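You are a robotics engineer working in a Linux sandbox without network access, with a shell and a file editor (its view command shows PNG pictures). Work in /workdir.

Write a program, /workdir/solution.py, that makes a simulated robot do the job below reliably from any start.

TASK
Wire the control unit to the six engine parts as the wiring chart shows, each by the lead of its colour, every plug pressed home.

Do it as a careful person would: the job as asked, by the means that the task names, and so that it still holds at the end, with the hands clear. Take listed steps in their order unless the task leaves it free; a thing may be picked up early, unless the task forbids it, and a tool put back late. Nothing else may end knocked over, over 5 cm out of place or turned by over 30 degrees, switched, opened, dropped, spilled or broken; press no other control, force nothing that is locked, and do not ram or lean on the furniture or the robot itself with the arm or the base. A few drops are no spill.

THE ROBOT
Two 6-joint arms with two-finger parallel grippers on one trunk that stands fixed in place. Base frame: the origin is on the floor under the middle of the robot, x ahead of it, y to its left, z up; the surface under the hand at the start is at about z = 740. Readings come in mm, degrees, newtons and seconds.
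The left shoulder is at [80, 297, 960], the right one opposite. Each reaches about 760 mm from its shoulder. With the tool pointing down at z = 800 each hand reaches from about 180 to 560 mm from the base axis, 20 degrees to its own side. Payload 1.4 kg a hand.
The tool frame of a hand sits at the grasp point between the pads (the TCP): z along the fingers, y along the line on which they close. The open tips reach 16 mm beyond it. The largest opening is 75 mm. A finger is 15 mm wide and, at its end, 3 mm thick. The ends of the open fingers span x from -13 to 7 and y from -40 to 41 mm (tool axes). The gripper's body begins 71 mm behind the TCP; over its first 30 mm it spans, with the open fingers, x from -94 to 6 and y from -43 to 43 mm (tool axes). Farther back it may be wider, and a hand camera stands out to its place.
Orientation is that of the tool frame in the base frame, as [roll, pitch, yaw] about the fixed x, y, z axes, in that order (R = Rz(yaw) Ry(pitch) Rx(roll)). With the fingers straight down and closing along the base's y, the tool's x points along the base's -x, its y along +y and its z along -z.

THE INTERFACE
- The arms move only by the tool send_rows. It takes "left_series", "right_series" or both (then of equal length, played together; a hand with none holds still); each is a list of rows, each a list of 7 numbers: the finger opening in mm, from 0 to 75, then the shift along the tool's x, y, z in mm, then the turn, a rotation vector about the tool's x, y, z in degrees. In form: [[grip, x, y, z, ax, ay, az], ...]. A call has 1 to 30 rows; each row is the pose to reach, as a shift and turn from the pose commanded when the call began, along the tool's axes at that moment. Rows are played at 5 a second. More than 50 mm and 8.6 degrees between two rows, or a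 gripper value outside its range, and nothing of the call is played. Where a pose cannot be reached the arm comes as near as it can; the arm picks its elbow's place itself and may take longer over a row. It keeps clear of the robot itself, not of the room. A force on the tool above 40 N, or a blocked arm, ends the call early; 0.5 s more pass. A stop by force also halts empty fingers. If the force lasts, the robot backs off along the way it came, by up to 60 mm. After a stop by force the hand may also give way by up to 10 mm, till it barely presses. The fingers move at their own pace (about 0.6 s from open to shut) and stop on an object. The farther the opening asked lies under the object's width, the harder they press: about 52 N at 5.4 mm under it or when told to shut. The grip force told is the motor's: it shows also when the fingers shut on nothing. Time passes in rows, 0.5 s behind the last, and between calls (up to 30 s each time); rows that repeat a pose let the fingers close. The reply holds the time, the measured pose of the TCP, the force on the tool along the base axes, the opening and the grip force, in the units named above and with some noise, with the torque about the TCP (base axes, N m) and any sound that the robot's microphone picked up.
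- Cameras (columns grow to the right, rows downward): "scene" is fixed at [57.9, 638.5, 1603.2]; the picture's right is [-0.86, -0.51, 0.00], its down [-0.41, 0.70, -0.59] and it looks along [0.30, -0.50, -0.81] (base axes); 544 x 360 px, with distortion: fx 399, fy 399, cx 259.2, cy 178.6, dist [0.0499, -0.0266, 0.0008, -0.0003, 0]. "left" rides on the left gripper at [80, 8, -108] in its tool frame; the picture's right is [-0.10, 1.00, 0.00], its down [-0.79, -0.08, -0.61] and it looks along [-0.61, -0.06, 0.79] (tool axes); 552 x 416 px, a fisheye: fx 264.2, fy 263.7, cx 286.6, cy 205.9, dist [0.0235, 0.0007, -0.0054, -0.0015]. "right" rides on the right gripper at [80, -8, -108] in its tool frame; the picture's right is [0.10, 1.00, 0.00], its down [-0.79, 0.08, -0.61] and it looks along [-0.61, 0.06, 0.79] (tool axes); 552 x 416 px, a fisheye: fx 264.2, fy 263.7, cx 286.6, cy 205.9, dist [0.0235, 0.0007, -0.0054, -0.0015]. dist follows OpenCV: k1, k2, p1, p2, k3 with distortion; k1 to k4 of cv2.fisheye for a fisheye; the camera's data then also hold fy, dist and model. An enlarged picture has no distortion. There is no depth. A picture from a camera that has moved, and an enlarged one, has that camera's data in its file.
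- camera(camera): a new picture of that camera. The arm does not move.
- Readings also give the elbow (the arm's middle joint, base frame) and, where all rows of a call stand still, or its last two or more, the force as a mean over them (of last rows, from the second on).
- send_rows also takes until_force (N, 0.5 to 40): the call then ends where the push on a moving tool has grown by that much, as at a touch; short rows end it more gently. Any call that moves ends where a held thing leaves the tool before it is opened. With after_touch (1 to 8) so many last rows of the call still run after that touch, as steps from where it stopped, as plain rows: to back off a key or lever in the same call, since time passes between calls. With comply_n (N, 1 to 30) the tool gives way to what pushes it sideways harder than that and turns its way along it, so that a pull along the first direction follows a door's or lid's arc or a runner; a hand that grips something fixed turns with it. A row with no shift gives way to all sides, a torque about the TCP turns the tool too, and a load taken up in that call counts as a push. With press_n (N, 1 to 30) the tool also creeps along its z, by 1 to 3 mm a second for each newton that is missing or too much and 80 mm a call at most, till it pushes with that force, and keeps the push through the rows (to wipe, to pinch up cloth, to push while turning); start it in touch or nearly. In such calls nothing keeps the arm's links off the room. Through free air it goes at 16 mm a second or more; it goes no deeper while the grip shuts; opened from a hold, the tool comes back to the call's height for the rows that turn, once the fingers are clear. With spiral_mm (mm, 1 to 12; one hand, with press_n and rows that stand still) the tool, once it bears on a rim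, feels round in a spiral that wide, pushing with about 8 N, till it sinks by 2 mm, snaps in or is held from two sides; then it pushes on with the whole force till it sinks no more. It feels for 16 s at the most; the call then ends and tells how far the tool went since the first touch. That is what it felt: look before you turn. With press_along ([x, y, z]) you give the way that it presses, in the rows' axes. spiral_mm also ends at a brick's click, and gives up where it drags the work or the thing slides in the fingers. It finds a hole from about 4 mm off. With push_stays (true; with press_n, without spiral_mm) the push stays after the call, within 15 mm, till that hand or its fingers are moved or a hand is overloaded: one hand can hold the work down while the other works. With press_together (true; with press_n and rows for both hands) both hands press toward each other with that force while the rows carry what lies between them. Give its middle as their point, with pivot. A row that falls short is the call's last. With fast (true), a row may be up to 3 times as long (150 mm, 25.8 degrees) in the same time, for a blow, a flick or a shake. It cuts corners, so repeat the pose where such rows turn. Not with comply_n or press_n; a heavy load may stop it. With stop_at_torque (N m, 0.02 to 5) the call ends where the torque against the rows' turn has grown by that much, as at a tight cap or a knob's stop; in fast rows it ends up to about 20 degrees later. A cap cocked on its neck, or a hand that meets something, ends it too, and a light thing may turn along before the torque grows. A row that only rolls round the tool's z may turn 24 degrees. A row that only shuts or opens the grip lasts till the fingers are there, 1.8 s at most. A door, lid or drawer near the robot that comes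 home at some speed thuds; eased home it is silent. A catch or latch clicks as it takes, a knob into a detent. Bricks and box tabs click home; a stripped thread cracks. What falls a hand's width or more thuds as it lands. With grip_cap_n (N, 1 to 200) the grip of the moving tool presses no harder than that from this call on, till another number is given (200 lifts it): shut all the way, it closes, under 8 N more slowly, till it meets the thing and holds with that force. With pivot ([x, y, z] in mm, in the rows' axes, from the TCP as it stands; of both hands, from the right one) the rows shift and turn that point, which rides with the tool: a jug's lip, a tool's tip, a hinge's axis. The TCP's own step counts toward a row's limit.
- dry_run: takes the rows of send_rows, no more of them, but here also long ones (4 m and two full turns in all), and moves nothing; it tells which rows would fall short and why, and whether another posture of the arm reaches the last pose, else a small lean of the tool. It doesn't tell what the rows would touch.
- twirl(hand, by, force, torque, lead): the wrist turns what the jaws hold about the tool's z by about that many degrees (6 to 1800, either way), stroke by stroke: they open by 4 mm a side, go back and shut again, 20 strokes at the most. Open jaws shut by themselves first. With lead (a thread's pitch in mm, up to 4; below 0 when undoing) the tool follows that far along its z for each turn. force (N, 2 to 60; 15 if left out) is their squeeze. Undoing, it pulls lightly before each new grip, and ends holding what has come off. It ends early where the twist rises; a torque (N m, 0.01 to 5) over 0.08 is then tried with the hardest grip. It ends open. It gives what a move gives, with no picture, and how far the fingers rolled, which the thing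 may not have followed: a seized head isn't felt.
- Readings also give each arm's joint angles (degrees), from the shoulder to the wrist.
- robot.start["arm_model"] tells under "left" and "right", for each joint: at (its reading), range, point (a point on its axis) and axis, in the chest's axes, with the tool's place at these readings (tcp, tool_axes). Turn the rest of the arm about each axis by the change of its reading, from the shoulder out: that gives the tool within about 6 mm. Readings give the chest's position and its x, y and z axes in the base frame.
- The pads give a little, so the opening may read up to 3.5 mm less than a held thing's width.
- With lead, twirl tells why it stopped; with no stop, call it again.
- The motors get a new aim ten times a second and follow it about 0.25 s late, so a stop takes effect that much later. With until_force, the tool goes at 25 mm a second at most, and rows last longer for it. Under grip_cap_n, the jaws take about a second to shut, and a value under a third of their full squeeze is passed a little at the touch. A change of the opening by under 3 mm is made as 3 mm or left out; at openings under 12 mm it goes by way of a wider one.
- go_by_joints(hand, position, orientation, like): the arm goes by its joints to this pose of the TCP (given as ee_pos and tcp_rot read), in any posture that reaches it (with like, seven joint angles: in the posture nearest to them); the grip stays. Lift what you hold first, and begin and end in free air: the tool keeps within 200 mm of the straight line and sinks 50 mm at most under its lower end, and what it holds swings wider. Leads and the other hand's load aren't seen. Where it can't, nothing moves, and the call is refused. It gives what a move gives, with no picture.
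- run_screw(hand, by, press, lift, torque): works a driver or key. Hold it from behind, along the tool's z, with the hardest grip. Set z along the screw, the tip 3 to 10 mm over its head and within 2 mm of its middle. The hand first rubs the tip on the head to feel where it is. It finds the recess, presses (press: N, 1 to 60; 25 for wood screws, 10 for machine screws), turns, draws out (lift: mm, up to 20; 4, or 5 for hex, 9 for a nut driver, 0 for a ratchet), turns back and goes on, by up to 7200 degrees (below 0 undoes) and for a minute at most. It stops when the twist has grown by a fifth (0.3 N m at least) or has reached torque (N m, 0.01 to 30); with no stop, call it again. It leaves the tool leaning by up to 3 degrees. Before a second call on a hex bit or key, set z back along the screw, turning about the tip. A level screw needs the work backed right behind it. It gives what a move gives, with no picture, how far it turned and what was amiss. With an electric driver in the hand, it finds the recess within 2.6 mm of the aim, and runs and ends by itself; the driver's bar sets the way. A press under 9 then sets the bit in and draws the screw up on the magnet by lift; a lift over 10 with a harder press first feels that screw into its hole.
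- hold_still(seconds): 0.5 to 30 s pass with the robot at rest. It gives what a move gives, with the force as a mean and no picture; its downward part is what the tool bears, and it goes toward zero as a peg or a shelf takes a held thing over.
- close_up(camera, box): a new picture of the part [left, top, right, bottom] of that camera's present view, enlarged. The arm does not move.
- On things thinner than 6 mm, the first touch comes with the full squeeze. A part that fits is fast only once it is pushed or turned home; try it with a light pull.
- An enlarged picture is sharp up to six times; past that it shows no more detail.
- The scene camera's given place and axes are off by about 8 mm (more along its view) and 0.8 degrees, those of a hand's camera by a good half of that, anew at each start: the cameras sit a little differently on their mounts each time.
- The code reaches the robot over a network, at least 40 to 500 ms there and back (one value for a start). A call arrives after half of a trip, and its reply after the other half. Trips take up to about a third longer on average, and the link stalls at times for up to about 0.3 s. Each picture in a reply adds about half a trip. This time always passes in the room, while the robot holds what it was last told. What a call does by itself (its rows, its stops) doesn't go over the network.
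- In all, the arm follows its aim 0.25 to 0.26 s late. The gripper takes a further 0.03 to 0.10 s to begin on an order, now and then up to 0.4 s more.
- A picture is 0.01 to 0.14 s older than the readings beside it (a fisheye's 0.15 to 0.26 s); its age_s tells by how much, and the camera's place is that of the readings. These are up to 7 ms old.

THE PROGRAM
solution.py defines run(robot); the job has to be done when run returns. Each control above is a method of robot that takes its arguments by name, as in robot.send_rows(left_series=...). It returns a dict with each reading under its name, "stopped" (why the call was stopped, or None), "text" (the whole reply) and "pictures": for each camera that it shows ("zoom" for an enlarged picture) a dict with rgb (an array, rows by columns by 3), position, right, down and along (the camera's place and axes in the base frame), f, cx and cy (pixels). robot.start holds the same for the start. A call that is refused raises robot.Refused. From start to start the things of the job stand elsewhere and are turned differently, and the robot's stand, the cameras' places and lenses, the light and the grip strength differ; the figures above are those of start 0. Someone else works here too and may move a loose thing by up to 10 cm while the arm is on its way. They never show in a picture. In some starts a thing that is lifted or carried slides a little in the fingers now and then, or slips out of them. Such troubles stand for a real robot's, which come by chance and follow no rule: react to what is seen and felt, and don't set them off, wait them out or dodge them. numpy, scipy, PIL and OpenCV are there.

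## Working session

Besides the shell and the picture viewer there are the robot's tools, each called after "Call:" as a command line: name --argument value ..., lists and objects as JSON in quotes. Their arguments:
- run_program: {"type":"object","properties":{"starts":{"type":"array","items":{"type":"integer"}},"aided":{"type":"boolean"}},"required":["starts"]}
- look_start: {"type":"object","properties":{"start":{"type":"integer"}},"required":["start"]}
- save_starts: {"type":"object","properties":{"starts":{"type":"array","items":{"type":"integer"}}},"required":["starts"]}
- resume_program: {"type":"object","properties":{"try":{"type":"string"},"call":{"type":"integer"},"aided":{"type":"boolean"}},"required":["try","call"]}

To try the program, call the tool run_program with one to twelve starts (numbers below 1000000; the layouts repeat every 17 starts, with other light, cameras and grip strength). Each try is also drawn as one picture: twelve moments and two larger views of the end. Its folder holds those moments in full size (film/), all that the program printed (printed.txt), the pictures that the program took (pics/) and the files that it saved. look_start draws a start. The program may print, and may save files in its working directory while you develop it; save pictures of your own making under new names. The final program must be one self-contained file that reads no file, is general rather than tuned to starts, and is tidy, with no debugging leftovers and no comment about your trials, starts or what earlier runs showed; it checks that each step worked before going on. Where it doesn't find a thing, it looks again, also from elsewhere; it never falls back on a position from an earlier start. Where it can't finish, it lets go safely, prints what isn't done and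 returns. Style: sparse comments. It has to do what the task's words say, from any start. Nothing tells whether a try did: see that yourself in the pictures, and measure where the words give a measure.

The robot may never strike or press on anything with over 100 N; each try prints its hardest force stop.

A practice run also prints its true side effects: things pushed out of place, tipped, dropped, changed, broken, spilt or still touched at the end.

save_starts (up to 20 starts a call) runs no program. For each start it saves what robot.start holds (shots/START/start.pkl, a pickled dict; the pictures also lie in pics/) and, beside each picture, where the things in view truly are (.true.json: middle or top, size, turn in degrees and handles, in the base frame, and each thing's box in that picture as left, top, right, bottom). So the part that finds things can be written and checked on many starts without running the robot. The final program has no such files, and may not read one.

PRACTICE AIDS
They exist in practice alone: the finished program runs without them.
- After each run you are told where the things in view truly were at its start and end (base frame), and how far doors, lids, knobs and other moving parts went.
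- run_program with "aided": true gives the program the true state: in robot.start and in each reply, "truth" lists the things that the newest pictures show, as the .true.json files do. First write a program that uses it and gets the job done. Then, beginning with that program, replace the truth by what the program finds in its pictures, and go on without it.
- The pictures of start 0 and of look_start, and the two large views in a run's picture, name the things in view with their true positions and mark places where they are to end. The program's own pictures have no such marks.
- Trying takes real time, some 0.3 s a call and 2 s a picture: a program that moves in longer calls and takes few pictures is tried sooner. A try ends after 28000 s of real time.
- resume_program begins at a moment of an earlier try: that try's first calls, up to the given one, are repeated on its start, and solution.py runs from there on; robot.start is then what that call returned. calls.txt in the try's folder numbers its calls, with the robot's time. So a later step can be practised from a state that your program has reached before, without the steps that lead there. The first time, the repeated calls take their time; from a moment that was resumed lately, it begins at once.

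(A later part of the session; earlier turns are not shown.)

```bash
cd /workdir; cat src/e_arm* src/f_room* src/g_map*
```

```text
# ---------------------------------------------------------------- arms

JOINTS = [0, 1, 3, 4, 5, 6]
STIFFNESS = np.array([80, 80, 80, 10, 10, 10]) * 1000.
FRICTION = np.array([.26, .62, .62, .36, .4, .38]) * DEG
# An arm's errors: joint offsets, sag under load, the camera's shift and turn on its mount, a shift of the whole arm.
USUAL_ERRORS = np.r_[np.zeros(7), [.35 * DEG] * 3, np.zeros(11)]
ERROR_SPREAD = np.r_[[.4 * DEG] * 3, [3 * DEG] * 3, [.25 * DEG] * 6, [5.] * 3, [.5 * DEG] * 3, [20.] * 3]


class Arm:
    """One arm: its kinematics, what is known of its errors, and its motion.

    Joint angles are the motors' readings; poses are true ones unless named otherwise."""

    def __init__(self, robot, name):
        self.robot, self.name = robot, name
        self.side = 1 if name == 'left' else -1
        model = robot.start['arm_model'][name]
        points = np.array(model['point'])[JOINTS] + robot.start['chest position']
        self.signs = np.array([-self.side, 1, 1, 1, -self.side, -self.side])
        self.zero = np.array([0, 0, 0, 0, 90, 0])
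        self.limits = np.sort(self.angles(np.array(model['range']).T), 0)
        q = self.angles(model['at'])
        self.base = np.r_[points[0, :2], points[1, 2]]
        self.offset = norm(points[1] - self.base)
        self.upper, self.fore = norm(np.diff(points[1:4], axis=0))
        self.crook = q[1] + q[2] - np.arccos((points[3, 2] - points[2, 2]) / self.fore)
        self.link = (points[4] - points[3]) @ about(2, q[0]) @ about(1, q[1:4].sum()) @ Z
        self.reach = np.zeros(3)
        wrist = self.forward(q)
        self.reach = apply(inv(wrist), np.add(model['tcp'], robot.start['chest position'])) * (1, 0, 1)
        self.errors = USUAL_ERRORS.copy()
        self.gain = None
        self.read(robot.start)
        self.aim = self.q.copy()
        self.grip, self.synced, self.way = 75., False, np.zeros(6)
        self.partner, self.sounds = None, ''
        self.lens = View(robot.start['pictures'][name], self)
        self.given_mount = inv(self.forward(self.q)) @ self.lens.reported
        table = apply(inv(self.lens.reported), np.mgrid[240:450:5, -200:400:5, TABLE:TABLE + 1].reshape(3, -1).T)
        self.gain = WOOD / np.median(sample(self.lens.rgb, self.lens.project(table[self.lens.sees(table, 8.)])), 0)

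    def angles(self, degrees):
        return (np.asarray(degrees, float)[..., JOINTS] - self.zero) * self.signs * DEG

    def chain(self, q):
        """The tool's pose and each joint's point and axis."""
        R = about(2, q[0])
        shoulder = self.base + R[:, 0] * self.offset
        elbow = shoulder + R @ about(1, q[1])[:, 2] * self.upper
        pitch = elbow + R @ about(1, q[1] + q[2] - self.crook)[:, 2] * self.fore
        link = R @ about(1, q[1] + q[2] + q[3])
        wrist = pitch + link[:, 2] * self.link
        tool = link @ about(0, q[4]) @ about(2, q[5])
        return (frame(tool, wrist + tool @ self.reach), np.array([self.base, shoulder, elbow, pitch, wrist, wrist]),
                np.array([Z, R[:, 1], R[:, 1], R[:, 1], link[:, 0], tool[:, 2]]))

    def forward(self, q):
        return self.chain(q)[0]

    def jacobian(self, q, point):
        _, points, axes = self.chain(q)
        return np.r_[np.cross(axes, point - points).T, axes.T]

    def inverse(self, T):
        wrist = T[:3, 3] - T[:3, :3] @ self.reach - self.base
        azimuth = np.arctan2(wrist[1], wrist[0])
        M = about(2, -azimuth) @ T[:3, :3]
        pitch = np.arctan2(M[0, 2], M[2, 2]) % (2 * np.pi)
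        out = np.hypot(*wrist[:2]) - self.offset - self.link * np.sin(pitch)
        up = wrist[2] - self.link * np.cos(pitch)
        cosine = (out ** 2 + up ** 2 - self.upper ** 2 - self.fore ** 2) / (2 * self.upper * self.fore)
        bend = np.arccos(np.clip(cosine, -1, 1))
        lift = np.arctan2(out, up) - np.arctan2(self.fore * np.sin(bend), self.upper + self.fore * np.cos(bend))
        elbow = bend + self.crook
        return np.array([azimuth, lift, elbow, pitch - lift - elbow, -np.arcsin(np.clip(M[1, 2], -1, 1)),
                         np.arctan2(M[1, 0], M[1, 1])])

    def room(self, q):
        """The least angle left to a joint's limit, to a stretched elbow or to the robot's own body."""
        return min((q - self.limits[0]).min(), (self.limits[1] - q).min(), q[2] - self.crook - 14 * DEG,
                   146 * DEG - q[2], 61 * DEG + self.side * q[0])

    def loads(self, q):
        T, points, axes = self.chain(q)
        lever = T[:3, 3] - T[:3, :3] @ self.reach / 2 - points
        return (axes[:, 1] * lever[:, 0] - axes[:, 0] * lever[:, 1]) / 400

    def bent(self, q):
        return self.errors[:6] + self.errors[6:12] * self.loads(q)

    def true_pose(self, q):
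        return shifted(self.forward(q + self.bent(q)), self.errors[18:])

    def solve(self, T):
        q = self.inverse(shifted(T, -self.errors[18:]))
        return q - self.bent(q - self.bent(q))

    @property
    def pose(self):
        return self.true_pose(self.q)

    @property
    def mount(self):
        return frame(turn(self.errors[15:18]) @ self.given_mount[:3, :3], self.given_mount[:3, 3] + self.errors[12:15])

    def read(self, reply):
        turned = Rotation.from_euler('xyz', reply[self.name + '_tcp_rot'], degrees=True).as_matrix()
        self.q = self.inverse(frame(turned, reply[self.name + '_ee_pos']))
        self.width = reply[self.name + '_width']
        self.force = np.array(reply[self.name + '_force'])
        self.readings = [float(angle) for angle in reply[self.name + '_joint angles']]

    def call(self, control, **arguments):
        try:
            reply = getattr(self.robot, control)(**arguments)
        except self.robot.Refused as refusal:
            raise Trouble(f'the {self.name} arm refused: {refusal}') from None
        self.sounds += str(reply.get('heard') or '')
        if reply.get('heard'): log('HEARD', reply['heard'])
        return reply

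    def heard(self, sound):
        """Whether this sound has come since the last time of asking."""
        came, self.sounds = sound in self.sounds, self.sounds.replace(sound, '')
        return came

    def play(self, aims, grip=None):
        """Commands these joint angles, one a row."""
        self.grip = self.grip if grip is None else grip
        aims = [step for a, b in zip([self.aim] + aims, aims) for step in self.steps(a, b, 40)]
        for first in range(0, len(aims), 30):
            part, start = aims[first:first + 30], self.forward(self.aim)
            rows = [[float(v) for v in (self.grip, *difference(start, self.forward(q)) / (1, 1, 1, DEG, DEG, DEG))] for q in part]
            reply = self.call('send_rows', **{self.name + '_series': rows})
            self.read(reply)
            self.aim = part[-1].copy()
            if reply['stopped'] or 'out of reach' in reply['text']:
                for arm in (self, self.partner) if reply['stopped'] else (self,):
                    arm.read(reply)
                    arm.aim, arm.synced = arm.q.copy(), False
                raise Trouble(f'the {self.name} arm stopped short: {reply["stopped"] or "out of reach"}')

    def sync(self):
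        """Rows count from the commanded pose, so after a stop it is set anew, in free air."""
        T = self.forward(self.q)
        turned = Rotation.from_matrix(T[:3, :3]).as_euler('xyz', degrees=True)
        q = self.q
        reply = self.call('go_by_joints', hand=self.name, position=T[:3, 3].tolist(), orientation=turned.tolist(), like=self.readings)
        self.read(reply)
        self.aim, self.synced = q, not reply['stopped']

    def steps(self, start, end, stride):
        """Joint angles from start to end, with the tool moving by stride (mm) at most."""
        move = difference(self.forward(start), self.forward(end))
        count = int(max(norm(move[:3]), 300 * norm(move[3:]), 300 * np.abs(end - start).max()) / stride) + 1
        return [start + (end - start) * k / count for k in range(1, count + 1)]

    def follow(self, path, grip=None, stride=30., rest=0):
        """Moves through these joint angles, aiming ahead by what friction holds each joint back."""
        aims, at = [], self.q
        for q in path:
            self.way = np.where(np.abs(q - at) > .3 * DEG, np.sign(q - at), self.way)
            aims += [step + self.way * FRICTION for step in self.steps(at, q, stride)]
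            at = q
        self.play(aims + aims[-1:] * rest, grip)

    def glide(self, T, grip=None, stride=5.):
        q = self.solve(T)
        if self.room(q) < -2 * DEG:
            raise Trouble(f'the {self.name} arm cannot reach that far')
        self.follow([q], grip, stride)

    def creep(self, shift, stride=3.):
        """Shifts the command without turning it, so that joints which keep their direction keep their lag."""
        start, count = self.forward(self.aim), int(norm(shift) / stride) + 1
        self.play([self.inverse(shifted(start, shift * k / count)) for k in range(1, count + 1)])

    def leaning(self, q, point, force):
        """The aim at which the soft joints, standing at q, press a point of the tool with this force."""
        return q + self.jacobian(q, apply(self.forward(q), point))[:3].T @ force / STIFFNESS

    def set_grip(self, grip):
        self.play([self.aim] * 4, grip)

    def look(self):
        return View(self.call('camera', camera=self.name)['pictures'][self.name], self)

    def zoom(self, point, half):
        """An enlarged picture of what lies within half (mm) of a point in the camera frame."""
        u, v = self.lens.project(np.asarray(point, float))
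        reach = max(half * self.lens.f[0] / norm(point), 44)
        width, height = self.lens.size
        u, v = np.clip(u, reach, width - reach), np.clip(v, reach, height - reach)
        box = [int(round(value)) for value in (u - reach, v - reach, u + reach, v + reach)]
        return View(self.call('close_up', camera=self.name, box=box)['pictures']['zoom'], self)


class Calibration:
    """The bench's place and both arms' errors, from every sight of the bench so far."""

    PLAY = .15 * DEG

    def __init__(self, arms):
        self.arms, self.sights, self.fingers = arms, [], {}
        self.bench = None

    def count(self, arm):
        return sum(sight[0] is arm for sight in self.sights)

    def add(self, view, T, information):
        if self.bench is None:
            seen = view.pose @ T
            self.bench = frame(turn(Z * heading_of(seen)), (*seen[:2, 3], TABLE + SOCKET_HEIGHT))
        covariance = 2 * np.linalg.inv(information + 1e-6 * np.eye(6))
        covariance[4, 4] += (1.5 * DEG) ** 2
        self.sights.append((view.arm, view.q, T, covariance))
        self.update(4 if self.count(view.arm) < 6 else 1)

    def update(self, rounds):
        size = len(USUAL_ERRORS)
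        for _ in range(rounds):
            spread = np.r_[1e3, 1e3, 1, ERROR_SPREAD, ERROR_SPREAD]
            A = np.diag(1 / spread ** 2)
            b = np.concatenate([np.zeros(3)] + [USUAL_ERRORS - arm.errors for arm in self.arms]) / spread ** 2
            for n, arm in enumerate(self.arms):
                own = 3 + n * size + np.arange(size)
                for J, r, weight in self.evidence(arm):
                    index = np.r_[:3, own]
                    A[np.ix_(index, index)] += J.T @ weight @ J
                    b[index] += J.T @ weight @ r
            step = np.linalg.solve(A, b)
            self.bench = frame(turn(Z * step[2]) @ self.bench[:3, :3], self.bench[:3, 3] + (*step[:2], 0))
            for arm, change in zip(self.arms, step[3:].reshape(2, -1)):
                arm.errors = arm.errors + change

    def evidence(self, arm):
        """Each measurement's derivatives (by the bench's place and the arm's errors), misfit and weight."""
        q = arm.lens.q
        read = arm.forward(q)[:3, 3]
        joints = arm.jacobian(q, read)[:3]
        yield (np.c_[np.zeros((3, 3)), joints, joints * arm.loads(q), np.zeros((3, 6)), np.eye(3)],
               read - arm.true_pose(q)[:3, 3], np.eye(3) / 6 ** 2)
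        if arm in self.fingers:
            yield np.eye(24)[15:18], self.fingers[arm] - arm.mount[:3, 3], np.eye(3) / .3 ** 2
        for q, T, covariance in (sight[1:] for sight in self.sights if sight[0] is arm):
            tool = arm.true_pose(q)
            camera = tool @ arm.mount
            seen, axes = camera @ T, tool[:3, :3]
            back = np.kron(np.eye(2), seen[:3, :3].T)
            joints = back @ arm.jacobian(q + arm.bent(q), seen[:3, 3] - arm.errors[18:])
            mount = back @ np.block([[axes, np.cross(axes.T, seen[:3, 3] - camera[:3, 3]).T], [np.zeros((3, 3)), axes]])
            weight = np.linalg.inv(covariance + self.PLAY ** 2 * joints @ joints.T)
            r = difference(seen, self.bench)
            yield (np.c_[-back[:, [0, 1, 5]], joints, joints * arm.loads(q), mount, back[:, :3]], r,
                   weight / (1 + r @ weight @ r / 30 * (self.count(arm) > 5)))


# ---------------------------------------------------------------- what the hands must keep clear of

BENCH_BOXES = [((8, -445, -46), (125, 445, -40)), ((14, -400, -40), (120, 400, 35)), ((20, -420, -40), (120, 400, 54)),
               ((30, -290, -40), (100, -226, 68)), ((36, 336, -40), (100, 392, 128)), ((140, -230, -46), (300, 230, 500))]
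BENCH_BOXES += [((0, y - 12, -9), (14, y + 12, 9)) for y in SOCKETS.values()]
ROBOT_BOX = ((-300, -430, 0), (135, 430, 925))


def gripper_points(width):
    """Points on the hand's surface, fingertips first."""
    points = []
    for z in (16, 11, 5, -3, -12, -20, -32, -45, -54, -62):
        far, thick = (np.interp(-z, [-cut[0] for cut in FINGER], [cut[k] for cut in FINGER]) for k in (1, 2))
        points += [(x, side * (width / 2 + y), z) for side in (1, -1) for y in (0, thick)
                   for x in np.linspace(7, far, 3 if z > -15 else 6)]
    for (x0, y0, z0), (x1, y1, z1) in (((-94, -44, -210), (7, 44, -70)), CAMERA_BODY):
        points += list(np.mgrid[x0:x1:5j, y0:y1:5j, z0:z1:5j].reshape(3, -1).T)
    return np.array(points)


class Room:
    """The fixed things round the hands, and the plugs that are home."""

    def __init__(self, calibration):
        self.calibration, self.seated, self.hands = calibration, {}, {}

    @property
    def bench(self):
        return self.calibration.bench

    def socket(self, name, gap=0.):
        """A plug's pose with its body this far from the socket."""
        return self.bench @ frame(p=(-BODY[0] - gap, SOCKETS[name], 0))

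    def free_sockets(self, colour):
        return [name for name in CHART[colour] if name not in self.seated]

    def on_table(self, place, height=0.):
        """A place on the map as a point in the base frame."""
        return apply(self.bench, (*place, height - SOCKET_HEIGHT))

    def mapped(self, point):
        return apply(inv(self.bench), point)[..., :2]

    def seated_plugs(self):
        return [frame(p=(-BODY[0], SOCKETS[name], 0)) for name in self.seated]

    def hand(self, T, width):
        if width not in self.hands:
            self.hands[width] = gripper_points(width)
        return apply(T, self.hands[width])

    def clearance(self, T, width):
        """The gap between the hand and the room; the fingers alone may come down to the table."""
        points = self.hand(T, round(width))
        gap = min(box_distance(points, *ROBOT_BOX).min(), points[-250:, 2].min() - TABLE - 4)
        if self.bench is None:
            return gap
        points = apply(inv(self.bench), points)
        points = points[points[:, 0] > -90]
        if not len(points):
            return min(gap, 40)
        boxes = np.array(BENCH_BOXES + [((-36, SOCKETS[name] - 10, -7), (0, SOCKETS[name] + 10, 7)) for name in self.seated])
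        return min(gap, 40, box_distance(points[:, None], boxes[:, 0], boxes[:, 1]).min())

    def strand_gap(self, T):
        """The gap between the open fingers and the cables that hang from seated plugs."""
        fingers = apply(inv(self.bench), self.hand(T, 34)[:-250])
        strands = [(x, SOCKETS[name], z) for name in self.seated for x, z in ((-36, 0), (-48, -2), (-60, -6), (-72, -13), (-84, -22))]
        return norm(fingers[:, None] - np.reshape(strands, (-1, 3))).min(initial=100)

    def above(self, arm, T, level, back):
        """Joint angles for a pose raised toward a level, drawn in to the shoulder where reach runs out."""
        near = self.bench is not None and apply(inv(self.bench), T[:3, 3])[0] > -120
        rise, inward = max(TABLE + level - T[2, 3], 0), unit((arm.base - T[:3, 3]) * (1, 1, 0))
        for share in (1, .8, .6, .4, .2) if rise or back * near else ():
            for pull in (0, 25, 50, 80):
                q = arm.solve(shifted(T, Z * rise * share - X * back * near + inward * min(pull, rise * share / 2)))
                if arm.room(q) > 2 * DEG:
                    return [q]
        return []

    def route(self, arm, goal, width, heights):
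        """Joint angles that lead to the goal: up to the first height, across to the second, and down."""
        start, end = arm.pose, arm.solve(goal)
        needed = min(12, self.clearance(start, width) - 1, self.clearance(goal, width) - 1)
        lowest = min(start[2, 3], goal[2, 3], TABLE + min(heights) - 20) - 2
        routes = []
        for extra in (0, 40, 90, 150):
            for back in (0, 35, 80):
                path = self.above(arm, start, heights[0] + extra, back) + self.above(arm, goal, heights[1] + extra, back) + [end]
                poses = [arm.true_pose(q) for a, b in zip([arm.q] + path, path) for q in arm.steps(a, b, 20)]
                margin = min(min(self.clearance(T, width) - needed, T[2, 3] - lowest) for T in poses)
                if margin >= 0:
                    return path
                routes.append((margin, path))
        margin, path = max(routes, key=lambda route: route[0])
        if margin < -6:
            raise Trouble(f'no clear way for the {arm.name} arm')
        return path


# ---------------------------------------------------------------- leads on the table

CELL = 2.
CELLS = np.moveaxis(np.mgrid[-380:60:CELL, -680:680:CELL], 0, -1)
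FREE_TABLE = ((-305, -615), (0, 615))
CABLE_RADIUS = 2.3
LEAD = 490.
STRIDE = 5.
# The way in which a thin cable shifts the wood's colour, and how far that may be off, in degrees.
TINTS = {'red': (-15, 22), 'orange': (36, 22), 'yellow': (100, 25), 'green': (165, 30), 'blue': (245, 35), 'white': (243, 30)}


def on_map(image, places):
    return sample(image, (places[..., 1::-1] - CELLS[0, 0, ::-1]) / CELL)


def distances(mask):
    return CELL * cv2.distanceTransform(np.uint8(~mask), cv2.DIST_L2, 3).clip(0, 200)


def bearing(v):
    return np.arctan2(v[..., 1], v[..., 0])


def compass(angle):
    return np.stack([np.cos(angle), np.sin(angle)], -1)


def disc(radius):
    r = int(radius / CELL + 1)
    weights = ramp(norm(np.moveaxis(np.mgrid[-r:r + 1, -r:r + 1], 0, -1)) * CELL, radius + 1, radius - 1)
    return (weights / weights.sum()).astype(np.float32)


def tints(rgb):
    """How much each pixel of a flat picture is tinted toward each lead's colour, against the wood round it."""
    logs, wood = np.log(np.maximum(rgb, 0) + 8), np.float32(likeness(rgb, 'wood') > .9)[..., None]
    ground = cv2.GaussianBlur(np.dstack([logs * wood, wood]), (0, 0), 9) + 1e-3 * np.r_[np.log(WOOD + 8), 1]
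    red, green, blue = np.moveaxis(cv2.GaussianBlur(logs, (0, 0), .6) - ground[..., :3] / ground[..., 3:], -1, 0)
    way, size = np.arctan2(green - blue, red - green), np.hypot(green - blue, red - green)
    masks = {colour: ramp(size, .07, .26) * ramp(np.abs(wrap(way - angle * DEG)), (off + 10) * DEG, (off - 6) * DEG)
             for colour, (angle, off) in TINTS.items()}
    masks['white'] *= ramp(red + green, -.1, .15)
    masks['blue'] *= ramp(red - blue, -.25, -.6) * ramp(red, 0, -.15)
    return {colour: np.float32(mask) for colour, mask in masks.items()}


def trace(mask, start, headings, length):
    """The smooth path from a plug's middle that keeps best to a cable."""
    ridge = cv2.GaussianBlur(mask, (0, 0), .9)
    ridge = np.minimum(1.3 * ridge, 1) - .5 * cv2.GaussianBlur(mask, (0, 0), 4)
    bends = np.array([0, 5, -5, 11, -11, 20, -20]) * DEG
    paths, scores = np.tile(start[:2], (len(headings), 1, 1)), np.zeros(len(headings))
    for step in range(int(length / STRIDE)):
        options = bends[:3] if step < 5 else bends
        ahead = (headings[:, None] + options).ravel()
        places = paths[:, -1].repeat(len(options), 0) + STRIDE * compass(ahead)
        gains = (scores[:, None] - 2.5 * options ** 2).ravel() + on_map(ridge, places) * (step > 3)
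        order = np.argsort(-gains)
        _, first = np.unique(np.rint(np.c_[places / 2.5, wrap(ahead) / .15])[order] @ (1e6, 1e3, 1), return_index=True)
        keep = order[np.sort(first)[:500]]
        paths, headings, scores = np.concatenate([paths[keep // len(options)], places[keep, None]], 1), ahead[keep], gains[keep]
    return paths[0]


class Survey:
    """The table from above, in the bench frame, pieced together from wide pictures."""

    def __init__(self, room):
        self.room, self.range = room, np.full(CELLS.shape[:2], 620.)
        self.cables, self.bodies = ({colour: np.zeros(CELLS.shape[:2], np.float32) for colour in CHART} for _ in range(2))

    def add(self, view):
        T = inv(view.pose) @ self.room.bench
        points = apply(T, np.dstack([CELLS, np.full(CELLS.shape[:2], CABLE_RADIUS - SOCKET_HEIGHT)]))
        nearer = (norm(points) < self.range) & (box_distance(CELLS, *FREE_TABLE) < 5)
        nearer[nearer] = view.sees(points[nearer], 6.)
        rgb, eye = sample(view.rgb, view.project(points)), inv(T)[:3, 3]
        self.range[nearer] = norm(points)[nearer]
        for colour, tint in tints(rgb).items():
            body = likeness(rgb, colour) * (ramp(tint, .2, .6) if colour == 'white' else 1)
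            for name in set(CHART[colour]) & set(self.room.seated):
                plug = np.array([-BODY[0], SOCKETS[name]])
                body[norm(CELLS - plug - (plug - eye[:2]) * SOCKET_HEIGHT / eye[2]) < 24] = 0
            self.cables[colour][nearer], self.bodies[colour][nearer] = tint[nearer], body[nearer]

    def blobs(self, colour):
        """Where plugs of a colour may lie, the likeliest first."""
        mask = self.bodies[colour]
        full = cv2.filter2D(mask, -1, disc(10)) - .6 * np.maximum(cv2.filter2D(mask, -1, disc(34)) - .3, 0)
        full = cv2.GaussianBlur(full, (0, 0), 1.5)
        peaks = (full == cv2.dilate(full, np.ones((11, 11), np.uint8))) & (full > .4)
        return sorted(zip(full[peaks], CELLS[peaks]), key=lambda blob: -blob[0])

    def clutter(self, colours):
        return np.max([self.cables[colour] for colour in colours] + [np.zeros_like(self.range, np.float32)], 0)

    def gaps(self, colours):
        """How far each place is from leads of these colours."""
        count, labels, stats, _ = cv2.connectedComponentsWithStats(np.uint8(self.clutter(colours) > .5))
        return distances((labels > 0) & (stats[labels, cv2.CC_STAT_AREA] > 12))

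    def legs(self, colour):
        """From each loose plug of a colour, the path of its cable to a little past the middle."""
        mask, found = self.cables[colour], []
        for full, place in self.blobs(colour)[:4]:
            path = trace(mask, place, np.arange(0, 360, 10) * DEG, LEAD / 2 + 15)
            found.append((full + on_map(mask, path[5:30]).mean(), path))
        found.sort(key=lambda leg: -leg[0])
        log('legs', colour, [(score, path[0]) for score, path in found if score > .9])
        return [path for score, path in found if score > 1][:len(self.room.free_sockets(colour))]
```

```bash
cd /workdir; cat src/h_find* src/i_plan* src/j_lay*
```

```text
# ---------------------------------------------------------------- finding loose plugs

def attitude(T):
    """A plug's heading, pitch and roll, with whichever face is up taken as its top."""
    heading, pitch, roll = Rotation.from_matrix(T[:3, :3]).as_euler('ZYX')
    return heading, pitch, wrap(2 * roll) / 2


def underside(T):
    return T[2, 3] - np.abs(T[2, :3]) @ (BODY - 1.5) - 1.5


ALONG = -5.
BESIDE = np.stack(np.meshgrid(np.arange(-44., 36, 2), (1, -1), (13., 16, 19, 22), (-4.5, 3, 9), indexing='ij'), -1)
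BESIDE = np.stack([BESIDE[..., 0], BESIDE[..., 1] * BESIDE[..., 2], BESIDE[..., 3]], -1)


class Plug:
    """A loose plug, and what lies beside it, as seen in enlarged pictures."""

    def __init__(self, colour, place):
        self.colour, self.place, self.pose, self.sights = colour, place, None, []

    def look(self, arm, reach):
        """Looks for the plug within reach of its last place and tells whether it is there."""
        camera = arm.pose @ arm.mount
        view = arm.zoom(apply(inv(camera), self.place), 38 + reach)
        starts, fits = list(match_lying(view, self.place, self.colour, reach)), []
        if self.pose is not None:
            T = inv(camera) @ self.pose
            starts.append(Patch(view, T[:3, 3], self.colour).match(T, 4))
        for (score, T), bonus in zip(starts, (.1, 0, .05)):
            fit, share = fit_plug(view, T, self.colour, [4, 4, 4, .08, .08, .1])
            fits.append((score + share + bonus, score, share, camera @ fit))
        _, score, share, pose = max(fits, key=lambda fit: fit[0])
        log('inspect', self.colour, score, share, pose[:3, 3], np.array(attitude(pose)) / DEG)
        if score + share < .55 or share < .35:
            return False
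        if self.pose is not None and (norm(pose[:3, 3] - self.place) > 12 or pose[:3, 0] @ self.pose[:3, 0] < .9):
            self.sights = []
        self.pose, self.place = pose, pose[:3, 3]
        points = apply(frame(about(2, heading_of(pose)), self.place), BESIDE.reshape(-1, 3))
        inside, own, eye = apply(inv(camera), points), apply(inv(pose), points), apply(inv(pose), camera[:3, 3])
        rgb = sample(view.rgb, view.project(inside))
        filled = np.max([likeness(rgb, colour) for colour in (*CHART, 'dark')], 0) > .5
        behind = own + 3 * (own - eye)
        seen = view.sees(inside, 1.5) & ~np.any([hidden(behind, eye, solid, 1.5) for solid in (BODY_SOLID, TAIL_SOLID, NOSE_SOLID)], 0)
        self.sights.append(np.where(seen, filled, 2).reshape(BESIDE.shape[:-1]))
        return True

    def landing(self):
        """How crowded the plug is, where along it the fingers best come down, and how much higher they must stay."""
        filled = (np.min(self.sights, 0) == 1).mean(2).max(1)
        x = BESIDE[:, 0, 0, 0, 0] - ALONG
        crowding, offset = min((filled[np.abs(x - offset) < 8, 1:].max() + .2 * bool(offset) + abs(offset) / 200, offset)
                               for offset in (0, -10, -18, -28, 12, 20, 28))
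        return crowding, offset, 4. * (filled[(x > min(offset, 0) - 8) & (x < max(offset, 0) + 8), 0].max() > .3)

    def covered(self):
        """Whether a cable may lie over the plug's front."""
        return (np.min(self.sights, 0) == 1)[np.abs(BESIDE[:, 0, 0, 0, 0] - 8) < 16, ..., 1:].mean() > .03


# ---------------------------------------------------------------- choosing grasps

OPENING = 34.
NOSE = X * 20
TIPS = np.array([(x, y, 16) for x in (7, -4.3) for y in (-OPENING / 2, OPENING / 2)])


def on_edge(pose):
    return abs(attitude(pose)[2]) > 55 * DEG


class Grasp:
    """A way to take a plug by its sides: the tool tilted back over the cable or, reversed, over the nose."""

    def __init__(self, tilt, reverse, lean):
        self.tilt, self.reverse, self.lean = tilt * DEG, reverse, lean * DEG
        self.cost = abs(tilt - 31) / 8 + abs(lean) / 8
        flat = lying(X, 0)
        self.held = inv(self.tool(flat)) @ flat @ frame(about(0, self.lean))
        self.name = tilt, reverse, lean

    def tool(self, pose):
        heading, pitch, roll = attitude(pose)
        roll = np.clip(wrap(4 * roll) / 4 if on_edge(pose) else roll, -25 * DEG, 25 * DEG)
        R = about(2, heading) @ about(1, pitch) @ about(0, roll + self.lean) @ tool_axes(np.pi * self.reverse, self.tilt)
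        place = apply(pose, X * ALONG) - R[:, 2] * 9
        return frame(R, (*place[:2], underside(pose) + 1.2 - (TIPS @ R[2]).min()))


GRASPS = sorted((Grasp(tilt, reverse, lean) for tilt in (31, 38, 23, 12) for reverse in (False, True) for lean in (0, 10, -10, 20, -20)),
                key=lambda grasp: grasp.cost)
FORWARD = [grasp for grasp in GRASPS if not grasp.reverse and not grasp.lean]


def relaxed(place, other):
    """How a plug comes to lie at a place, with its lead looping toward the robot and on to its other end."""
    gap = min(norm((place - other)[:2]), LEAD - 60) / 2
    bend = (place + other) / 2 - X * np.sqrt((LEAD / 2) ** 2 - gap ** 2)
    return lying(place, np.arctan2(place[1] - bend[1], place[0] - bend[0]))


def sideways(T, held):
    """The level shift that draws a leaning hand out from under its plug."""
    across = unit(np.cross(Z, (T @ held)[:3, 0]))
    return -36 * across * np.sign(across @ T[:3, 2])


class Planner:
    def __init__(self, room, arms):
        self.room, self.arms, self.known = room, arms, {}

    def reaches(self, arm, T, margin=4.):
        return min(arm.room(arm.solve(shifted(T, Z * rise))) for rise in (0, 48)) > margin * DEG

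    def serves(self, arm, name, held, margin=6.):
        """Whether the arm can press a plug held like this into that socket."""
        T = self.room.socket(name) @ inv(held)
        q = arm.solve(T)
        pressing = arm.leaning(q, apply(held, NOSE), self.room.bench[:3, 0] * 28)
        return arm.room(q) > margin * DEG and arm.room(pressing) > -4 * DEG and self.room.clearance(T, OPENING) > -2

    def servers(self, *names):
        if names not in self.known:
            self.known[names] = [(arm, grasp) for arm in self.arms for grasp in FORWARD
                                 if any(self.serves(arm, name, grasp.held) for name in names)]
        return self.known[names]

    def within_reach(self, servers, pose, swings=(0, 25, -25)):
        """Whether one of these arms can take a plug that lies about so."""
        return any(all(self.reaches(arm, grasp.tool(pose @ frame(about(2, swing * DEG)))) for swing in swings) for arm, grasp in servers)

    def outlooks(self, name, active):
        """Arms and tool poses from which a socket is seen from aside."""
        for slant in (60, 45, 25):
            for arm in (active, active.partner):
                for heading in np.array([-slant, slant]) * arm.side * DEG:
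                    eye = apply(self.room.socket(name), (*-195 * compass(heading), 175))
                    for tilt in (20, 30, 40):
                        R = tool_axes(heading_of(self.room.bench) + heading, tilt * DEG)
                        T = frame(R, eye - R @ arm.mount[:3, 3])
                        if arm.room(arm.solve(T)) > 4 * DEG and self.room.clearance(T, 75) > 15:
                            yield arm, T
                            break

    def options(self, plug, other):
        """Ways to take a plug: their cost, the arm, the grasp and the socket, or None to lay it down anew."""
        names, later = self.room.free_sockets(plug.colour), {}
        for name in names:
            socket, rest = self.room.socket(name, 30)[:3, 3], [free for free in names if free != name]
            later[name] = norm(socket - plug.place) / 400
            if rest and other is not None:
                bend = apply(plug.pose, -X * LEAD / 2)
                sweep, passed = (wrap(bearing(point - bend) - heading_of(plug.pose)) for point in (socket, other.place))
                crossed = (passed > 0) == (SOCKETS[name] > SOCKETS[rest[0]])
                later[name] += (1.5 * crossed + 5 * ramp(sweep * np.sign(passed) - abs(passed), -15 * DEG, 0) + 4 * ramp(norm(socket - other.place), 280, 420)
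                                + 3 * (not self.within_reach(self.servers(*rest), other.pose, (0, 10, -10))) - 2 * other.landing()[0])
        crowding = 8 * plug.landing()[0]
        for arm in self.arms:
            for grasp in GRASPS:
                T = grasp.tool(plug.pose)
                if not self.reaches(arm, T):
                    continue
                gap = self.room.clearance(T, OPENING)
                if gap < 2:
                    continue
                cost = (crowding + grasp.cost + 3 * ramp(gap, 10, 2) + 2 * ramp(arm.room(arm.solve(T)), 15 * DEG, 0)
                        + 5 * ramp(self.room.strand_gap(T), 18, 4))
                for name in names if not grasp.reverse and not on_edge(plug.pose) else ():
                    if self.serves(arm, name, grasp.held):
                        stretch = ramp(arm.room(arm.solve(self.room.socket(name) @ inv(grasp.held))), 25 * DEG, 0)
                        yield cost + later[name] + 2 * stretch, arm, grasp, name
                yield cost + 12 + 3 * grasp.reverse, arm, grasp, None

    def resting_place(self, arm, plug, held, other, gaps, earlier):
        """Where this arm should lay a plug so that it can be taken straight to a socket.

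        gaps is the free room on the table and earlier the places where the plug lay badly before.
        A plug held by its flat faces is leant over to fall flat, to either side in turn."""
        names, bench = self.room.free_sockets(plug.colour), self.room.bench
        servers, goal = self.servers(*names), np.mean([self.room.socket(name)[:3, 3] for name in names], 0)
        strands = np.array([SOCKETS[name] for name in self.room.seated] + [1e3])
        leans = np.array([64, 56, 48]) * (-1) ** len(earlier) if abs(held[1, 1]) < .7 else [0]
        choices = []
        for spot in np.mgrid[-175:-69:15, -450:451:15, 0:1].reshape(3, -1).T:
            place = apply(bench, spot)
            pose = relaxed(place, other)
            free = np.mean([on_map(gaps, self.room.mapped(apply(pose, X * x))) for x in (-15, 0, 12)])
            cost = (4 * ramp(free, 36, 10) + 3 * ramp(np.abs(strands - spot[1]).min(), 50, 20) + abs(spot[0] + 90) / 60
                    + norm(place - goal) / 400 + 20 * ramp(norm(place - other), 300, 420) + 2 * ramp(norm(place - other), 70, 30)
                    + sum(ramp(norm(spot[:2] - before), 90, 20) for before in earlier[:-1]))
            choices += [(cost + abs(swing) / 15 - abs(lean) / 12, pose, swing, lean) for swing in (0, 25, -25, 50, -50, 80, -80) for lean in leans]
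        fallback = None
        for _, pose, swing, lean in sorted(choices, key=lambda choice: choice[0]):
            heading = heading_of(pose) + swing * DEG
            for pitch in (0, 12 * DEG):
                laid = lying(pose[:3, 3], heading, pitch, (lean + 90 * bool(lean)) * DEG, 5 * bool(lean))
                T = max((laid @ frame(about(0, flip)) @ inv(held) for flip in (0, np.pi)), key=lambda T: -T[2, 2])
                if all(self.reaches(arm, end) and self.room.clearance(end, OPENING) > 6 for end in (T, shifted(T, sideways(T, held) * bool(lean)))):
                    fallback = T if fallback is None else fallback
                    if self.within_reach(servers, lying(pose[:3, 3], heading_of(pose) + swing * DEG / 2)):
                        return T
                    break
        if fallback is None:
            raise Trouble(f'no place to lay the {plug.colour} plug')
        return fallback


# ---------------------------------------------------------------- moving leads by their cables

ORDER = ['red', 'blue', 'green', 'yellow', 'orange', 'white']
PINCH_OPENING = 22.
PINCH_POINT = np.array([2., 0, 13])
HAIRPIN = 225.
SPLAY = 33.


def loop_area(colour):
    """The part of the map that a lead needs for being wired."""
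    ys = [SOCKETS[name] for name in CHART[colour]]
    return (-np.sqrt(LEAD ** 2 - np.ptp(ys) ** 2) / 2 + 10, min(ys) - 20), (0, max(ys) + 20)


def dangling(room, arm, stops):
    """Joint angles that hold a cable at these points and headings, the tool swung outward as far as needed."""
    path = []
    for point, heading in stops:
        azimuth = bearing(point - arm.base)
        for swing in (*range(0, 56, 5), -10, -20):
            R = tool_axes(azimuth, swing * DEG) @ about(2, azimuth - heading)
            T = frame(R, point - R @ PINCH_POINT)
            q = arm.solve(T)
            if arm.room(q) > (8 if 0 <= swing < 40 else 4) * DEG and room.clearance(T, PINCH_OPENING) > 8:
                path.append(q)
                break
        else:
            return None
    return path


class Pinch:
    """A way to take a lead by its cable, so many steps along a leg from the plug."""

    def __init__(self, room, arm, leg, step, heading, tilt, plugs):
        self.arm, self.shape, self.length = arm, leg[step - 2:step + 3], step * STRIDE
        self.place, self.point = leg[step], room.on_table(leg[step])
        self.heading, self.toward = heading_of(room.bench) + heading, unit(room.on_table(plugs) - self.point)
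        self.angle = wrap(bearing(self.toward) - self.heading)
        R = tool_axes(self.heading, tilt)
        corner = (7, 0, 16) if tilt > 0 else (-4.3, 0, 16)
        self.pose = frame(R, self.point - R @ corner - np.sign(tilt) * 4 * np.r_[compass(self.heading), 0])


class Mover:
    """Plans how a loose lead is lifted by its middle and laid out elsewhere, or the free end of one that is plugged in."""

    def __init__(self, planner, survey):
        self.planner, self.room, self.survey = planner, planner.room, survey
        self.legs = {colour: survey.legs(colour) for colour in CHART if self.room.free_sockets(colour)}
        self.loose = [colour for colour, legs in self.legs.items() if legs and len(self.room.free_sockets(colour)) == 2]

    def lies_over(self, upper, lower):
        def dense(legs):
            share = np.arange(0, 1, .2)[:, None, None]
            return np.vstack([(leg[:-1] + share * np.diff(leg, axis=0)).reshape(-1, 2) for leg in legs]
                             + [leg[0] + np.arange(1, 14)[:, None] * unit(leg[0] - leg[2]) for leg in legs])

        a, b = dense(self.legs[upper]), dense(self.legs[lower])
        shared = a[norm(a[:, None] - b).min(1) < 1.5]
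        votes = on_map(self.survey.cables[upper], shared) - on_map(self.survey.cables[lower], shared) if len(shared) else [0]
        if len(shared): log('over', upper, lower, len(shared), np.sum(votes))
        return np.sum(votes) > .3

    def uppermost(self, colour, below=()):
        """The lead to move first so that this one comes free."""
        above = [other for other in self.loose if other not in (colour, *below) and self.lies_over(other, colour)]
        return self.uppermost(above[0], (colour, *below)) if above else colour

    def blockers(self, colour):
        """The loose leads in the area that this one needs, the worst first."""
        shares = [(np.mean(ramp(box_distance(np.vstack(self.legs[other]), *loop_area(colour)), 10, -40)), other)
                  for other in self.loose if other != colour]
        log('blockers', [share for share in shares if share[0] > 0])
        return [other for share, other in sorted(shares, reverse=True) if share > .15]

    def pinches(self, arm, colour, avoid):
        """The best pinch with the plugs to the tool's left, and the best with them to its right, and their costs."""
        own, gaps = self.survey.cables[colour], self.survey.gaps(set(CHART) - {colour})
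        wanted, span = (LEAD / 2, 125) if colour in self.loose else (90, 70)
        sites = []
        for leg in self.legs[colour]:
            seen = on_map(own, leg)
            for step in range(9, len(leg) - 2):
                place, off, along = leg[step], abs(step * STRIDE - wanted), bearing(leg[step + 2] - leg[step - 2])
                if off <= span and seen[step - 2:step + 3].mean() > .45 and seen[5:step].mean() > .5:
                    beside = leg[step - 1:step + 2, None] + np.array([-15, -10, 10, 15])[:, None] * compass(along + np.pi / 2)
                    sites.append((off / 20 + 9 * ramp(on_map(gaps, place), 24, 8) + 5 * on_map(own, beside).max()
                                  + 9 * ramp(box_distance(place, *FREE_TABLE), -14, -2)
                                  + 3 * sum(norm(place - other) < 15 for other in avoid), leg, step, along))
        best, plugs = {}, np.mean([leg[0] for leg in self.legs[colour]], 0)
        for cost, leg, step, along in sorted(sites, key=lambda site: site[0]):
            for heading in (along, along + np.pi):
                for tilt in (10, 2, 20, 30, -8, -16):
                    pinch, price = Pinch(self.room, arm, leg, step, heading, tilt * DEG, plugs), cost + abs(tilt - 10) / 20
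                    if (price < best.get(pinch.angle > 0, [np.inf])[0] and self.planner.reaches(arm, pinch.pose, 3)
                            and self.room.clearance(pinch.pose, PINCH_OPENING) > 5):
                        best[pinch.angle > 0] = price, pinch
        return best.values()

    def peel(self, pinch, length):
        """Stops that lift a lead off the table without dragging its plugs far."""
        for share in (1, .6, .3, 0):
            stops = [(pinch.point + pinch.toward * length * ahead * share + Z * min(length + 78, 370) * rise, pinch.heading)
                     for ahead, rise in ((0, .12), (.2, .4), (.45, .7), (.65, 1))]
            for (point, _), gap in zip(stops, (35, 60, 70, 70)):
                point[0] = np.clip(point[0], self.room.bench[0, 3] + FREE_TABLE[0][0] + gap, self.room.bench[0, 3] - gap)
            if dangling(self.room, pinch.arm, stops):
                return stops
        return None

    def laying(self, pinch, top, end, heading, length):
        """Stops from the lifted lead on: across, then down and backward so that it comes to lie straight."""
        heading, end = heading_of(self.room.bench) + heading, self.room.on_table(end)
        down = [(end + np.r_[compass(heading) * ahead, rise], heading - pinch.angle) for ahead, rise in
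                ((length + 15, top[2] - TABLE), (length + 15, length + 40), (.75 * length, .72 * length), (.2 * length, .25 * length), (0, 12))]
        azimuths = [bearing(top + (down[0][0] - top) * k / 3 - pinch.arm.base) for k in range(4)]
        twists = wrap(np.array([pinch.heading - azimuths[0], down[0][1] - azimuths[3]]))
        return [(top + (down[0][0] - top) * k / 3, azimuths[k] + np.interp(k, (0, 3), twists)) for k in (1, 2)] + down

    def layouts(self, colour, length, staged):
        """Every way to lay a lead out: where the pinch ends, the heading from there to the plugs, and its cost."""
        grid = np.mgrid[-280:-49:15, -590:591:15, 0:360:10].reshape(3, -1).T
        end, heading = grid[:, :2].astype(float), wrap(grid[:, 2] * DEG)
        keep = box_distance(end + (length + 15) * compass(heading), (-262, -570), (-55, 570)) < 0
        end, heading, splay = end[keep], heading[keep], SPLAY * (colour in self.loose)

        def area(alongs, sides):
            return np.stack([end + along * compass(heading) + side * compass(heading + np.pi / 2) for along in alongs for side in sides], 1)

        plugs = area(length + np.array([-30, -5, 20]), (-splay - 12, -splay + 10, splay - 10, splay + 12))
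        whole, middle = np.concatenate([plugs, area(np.linspace(0, length - 50, 6), (-.8 * splay, .8 * splay))], 1), plugs.mean(1)
        earlier, later = ([other for other in part if other in self.legs] for part in (ORDER[:ORDER.index(colour)], ORDER[ORDER.index(colour) + 1:]))
        sockets = np.array([(-35, SOCKETS[name]) for name in self.room.free_sockets(colour)])
        far, gaps = norm(end[:, None] - sockets), self.survey.gaps(set(CHART) - {colour})
        cost = 3 * ramp(box_distance(whole, (-305, -615), (0, 615)).max(1), -30, 0)
        for others, weight in ((earlier, 6), (later, 2)):
            covered = ramp(on_map(self.survey.gaps(others), whole), 25, 5)
            cost += weight * (covered.mean(1) + covered.max(1) / 2)
        if not staged:
            needed = np.max([ramp(box_distance(whole, *loop_area(other)), 10, -40) for other in earlier] + [0 * whole[..., 0]], 0)
            return end, heading, cost + 12 * needed.mean(1) + 2 * ramp(on_map(gaps, end), 40, 10) + far.mean(1) / (400 if earlier else 80)
        raised = np.array([(x, SOCKETS[name]) for name in self.room.seated for x in (-40, -80)] + [(1e3, 0)])
        room = on_map(gaps, plugs)
        cost += (6 * ramp(room, 24, 2).mean(1) + 2 * ramp(room.min(1), 20, 0) + 3 * ramp(norm(middle[:, None] - raised).min(1), 60 + splay, 30)
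                 + 4 * ramp(plugs[..., 0].max(1), -60, -20) + 2 * ramp(np.abs(heading), 45 * DEG, 120 * DEG)
                 + 3 * ramp(far.min(1), 220, 400) + far.mean(1) / 200 + norm(middle[:, None] - sockets).min(1) / 200)
        for name in set(CHART[colour]) & set(self.room.seated):
            start = np.array([-60, SOCKETS[name]])
            cost += (50 * ramp(np.maximum(norm(middle - start) + 40, norm(end - start)), LEAD - length - 110, LEAD - length - 60)
                     + 3 * ramp(norm(middle - start) - norm(end - start), 0, -length))
        return end, heading, cost

    def wirable(self, colour, middle, heading):
        """Whether plugs that lie so can be taken straight to their sockets."""
        names = sorted(self.room.free_sockets(colour), key=SOCKETS.get)
        places = [middle + side * SPLAY * (len(names) - 1) * compass(heading + np.pi / 2) for side in (-1, 1)]
        return all(self.planner.within_reach(self.planner.servers(name), lying(self.room.on_table(place), heading_of(self.room.bench) + heading), (0, 15, -15))
                   for name, place in zip(names, places))

    def plan(self, colour, staged, avoid):
        """The best move of a lead, to be wired from there or to wait there: the pinch and the joint angles, or None."""
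        best = np.inf, None
        for arm in self.planner.arms:
            for price, pinch in self.pinches(arm, colour, avoid):
                length = HAIRPIN + abs(pinch.length - LEAD / 2) if colour in self.loose else pinch.length
                lift = self.peel(pinch, length)
                if not lift:
                    continue
                ends, headings, costs = self.layouts(colour, length, staged)
                reached = [apply(self.room.bench, np.c_[ends + ahead * compass(headings), 0 * headings]) - arm.base for ahead in (0, length + 15)]
                possible = np.all([(np.abs(norm(point[:, :2]) - middle) < span) & (arm.side * bearing(point) > -55 * DEG)
                                   & (np.abs(wrap(headings - pinch.angle - bearing(point))) < 110 * DEG)
                                   for point, middle, span in zip(reached, (340, 380), (125, 190))], 0)
                for index in sorted(np.nonzero(possible & (price + costs < min(best[0], 30)))[0], key=costs.__getitem__)[:1500]:
                    end, heading = ends[index], headings[index]
                    middle = end + length * compass(heading)
                    path = (not staged or self.wirable(colour, middle, heading)) and dangling(self.room, arm, self.laying(pinch, lift[-1][0], end, heading, length)[::-1])
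                    if path:
                        pinch.goal = end, heading / DEG, length, price, costs[index]
                        best = price + costs[index], (pinch, dangling(self.room, arm, lift) + path[::-1], middle)
                        break
        return best[1]
```

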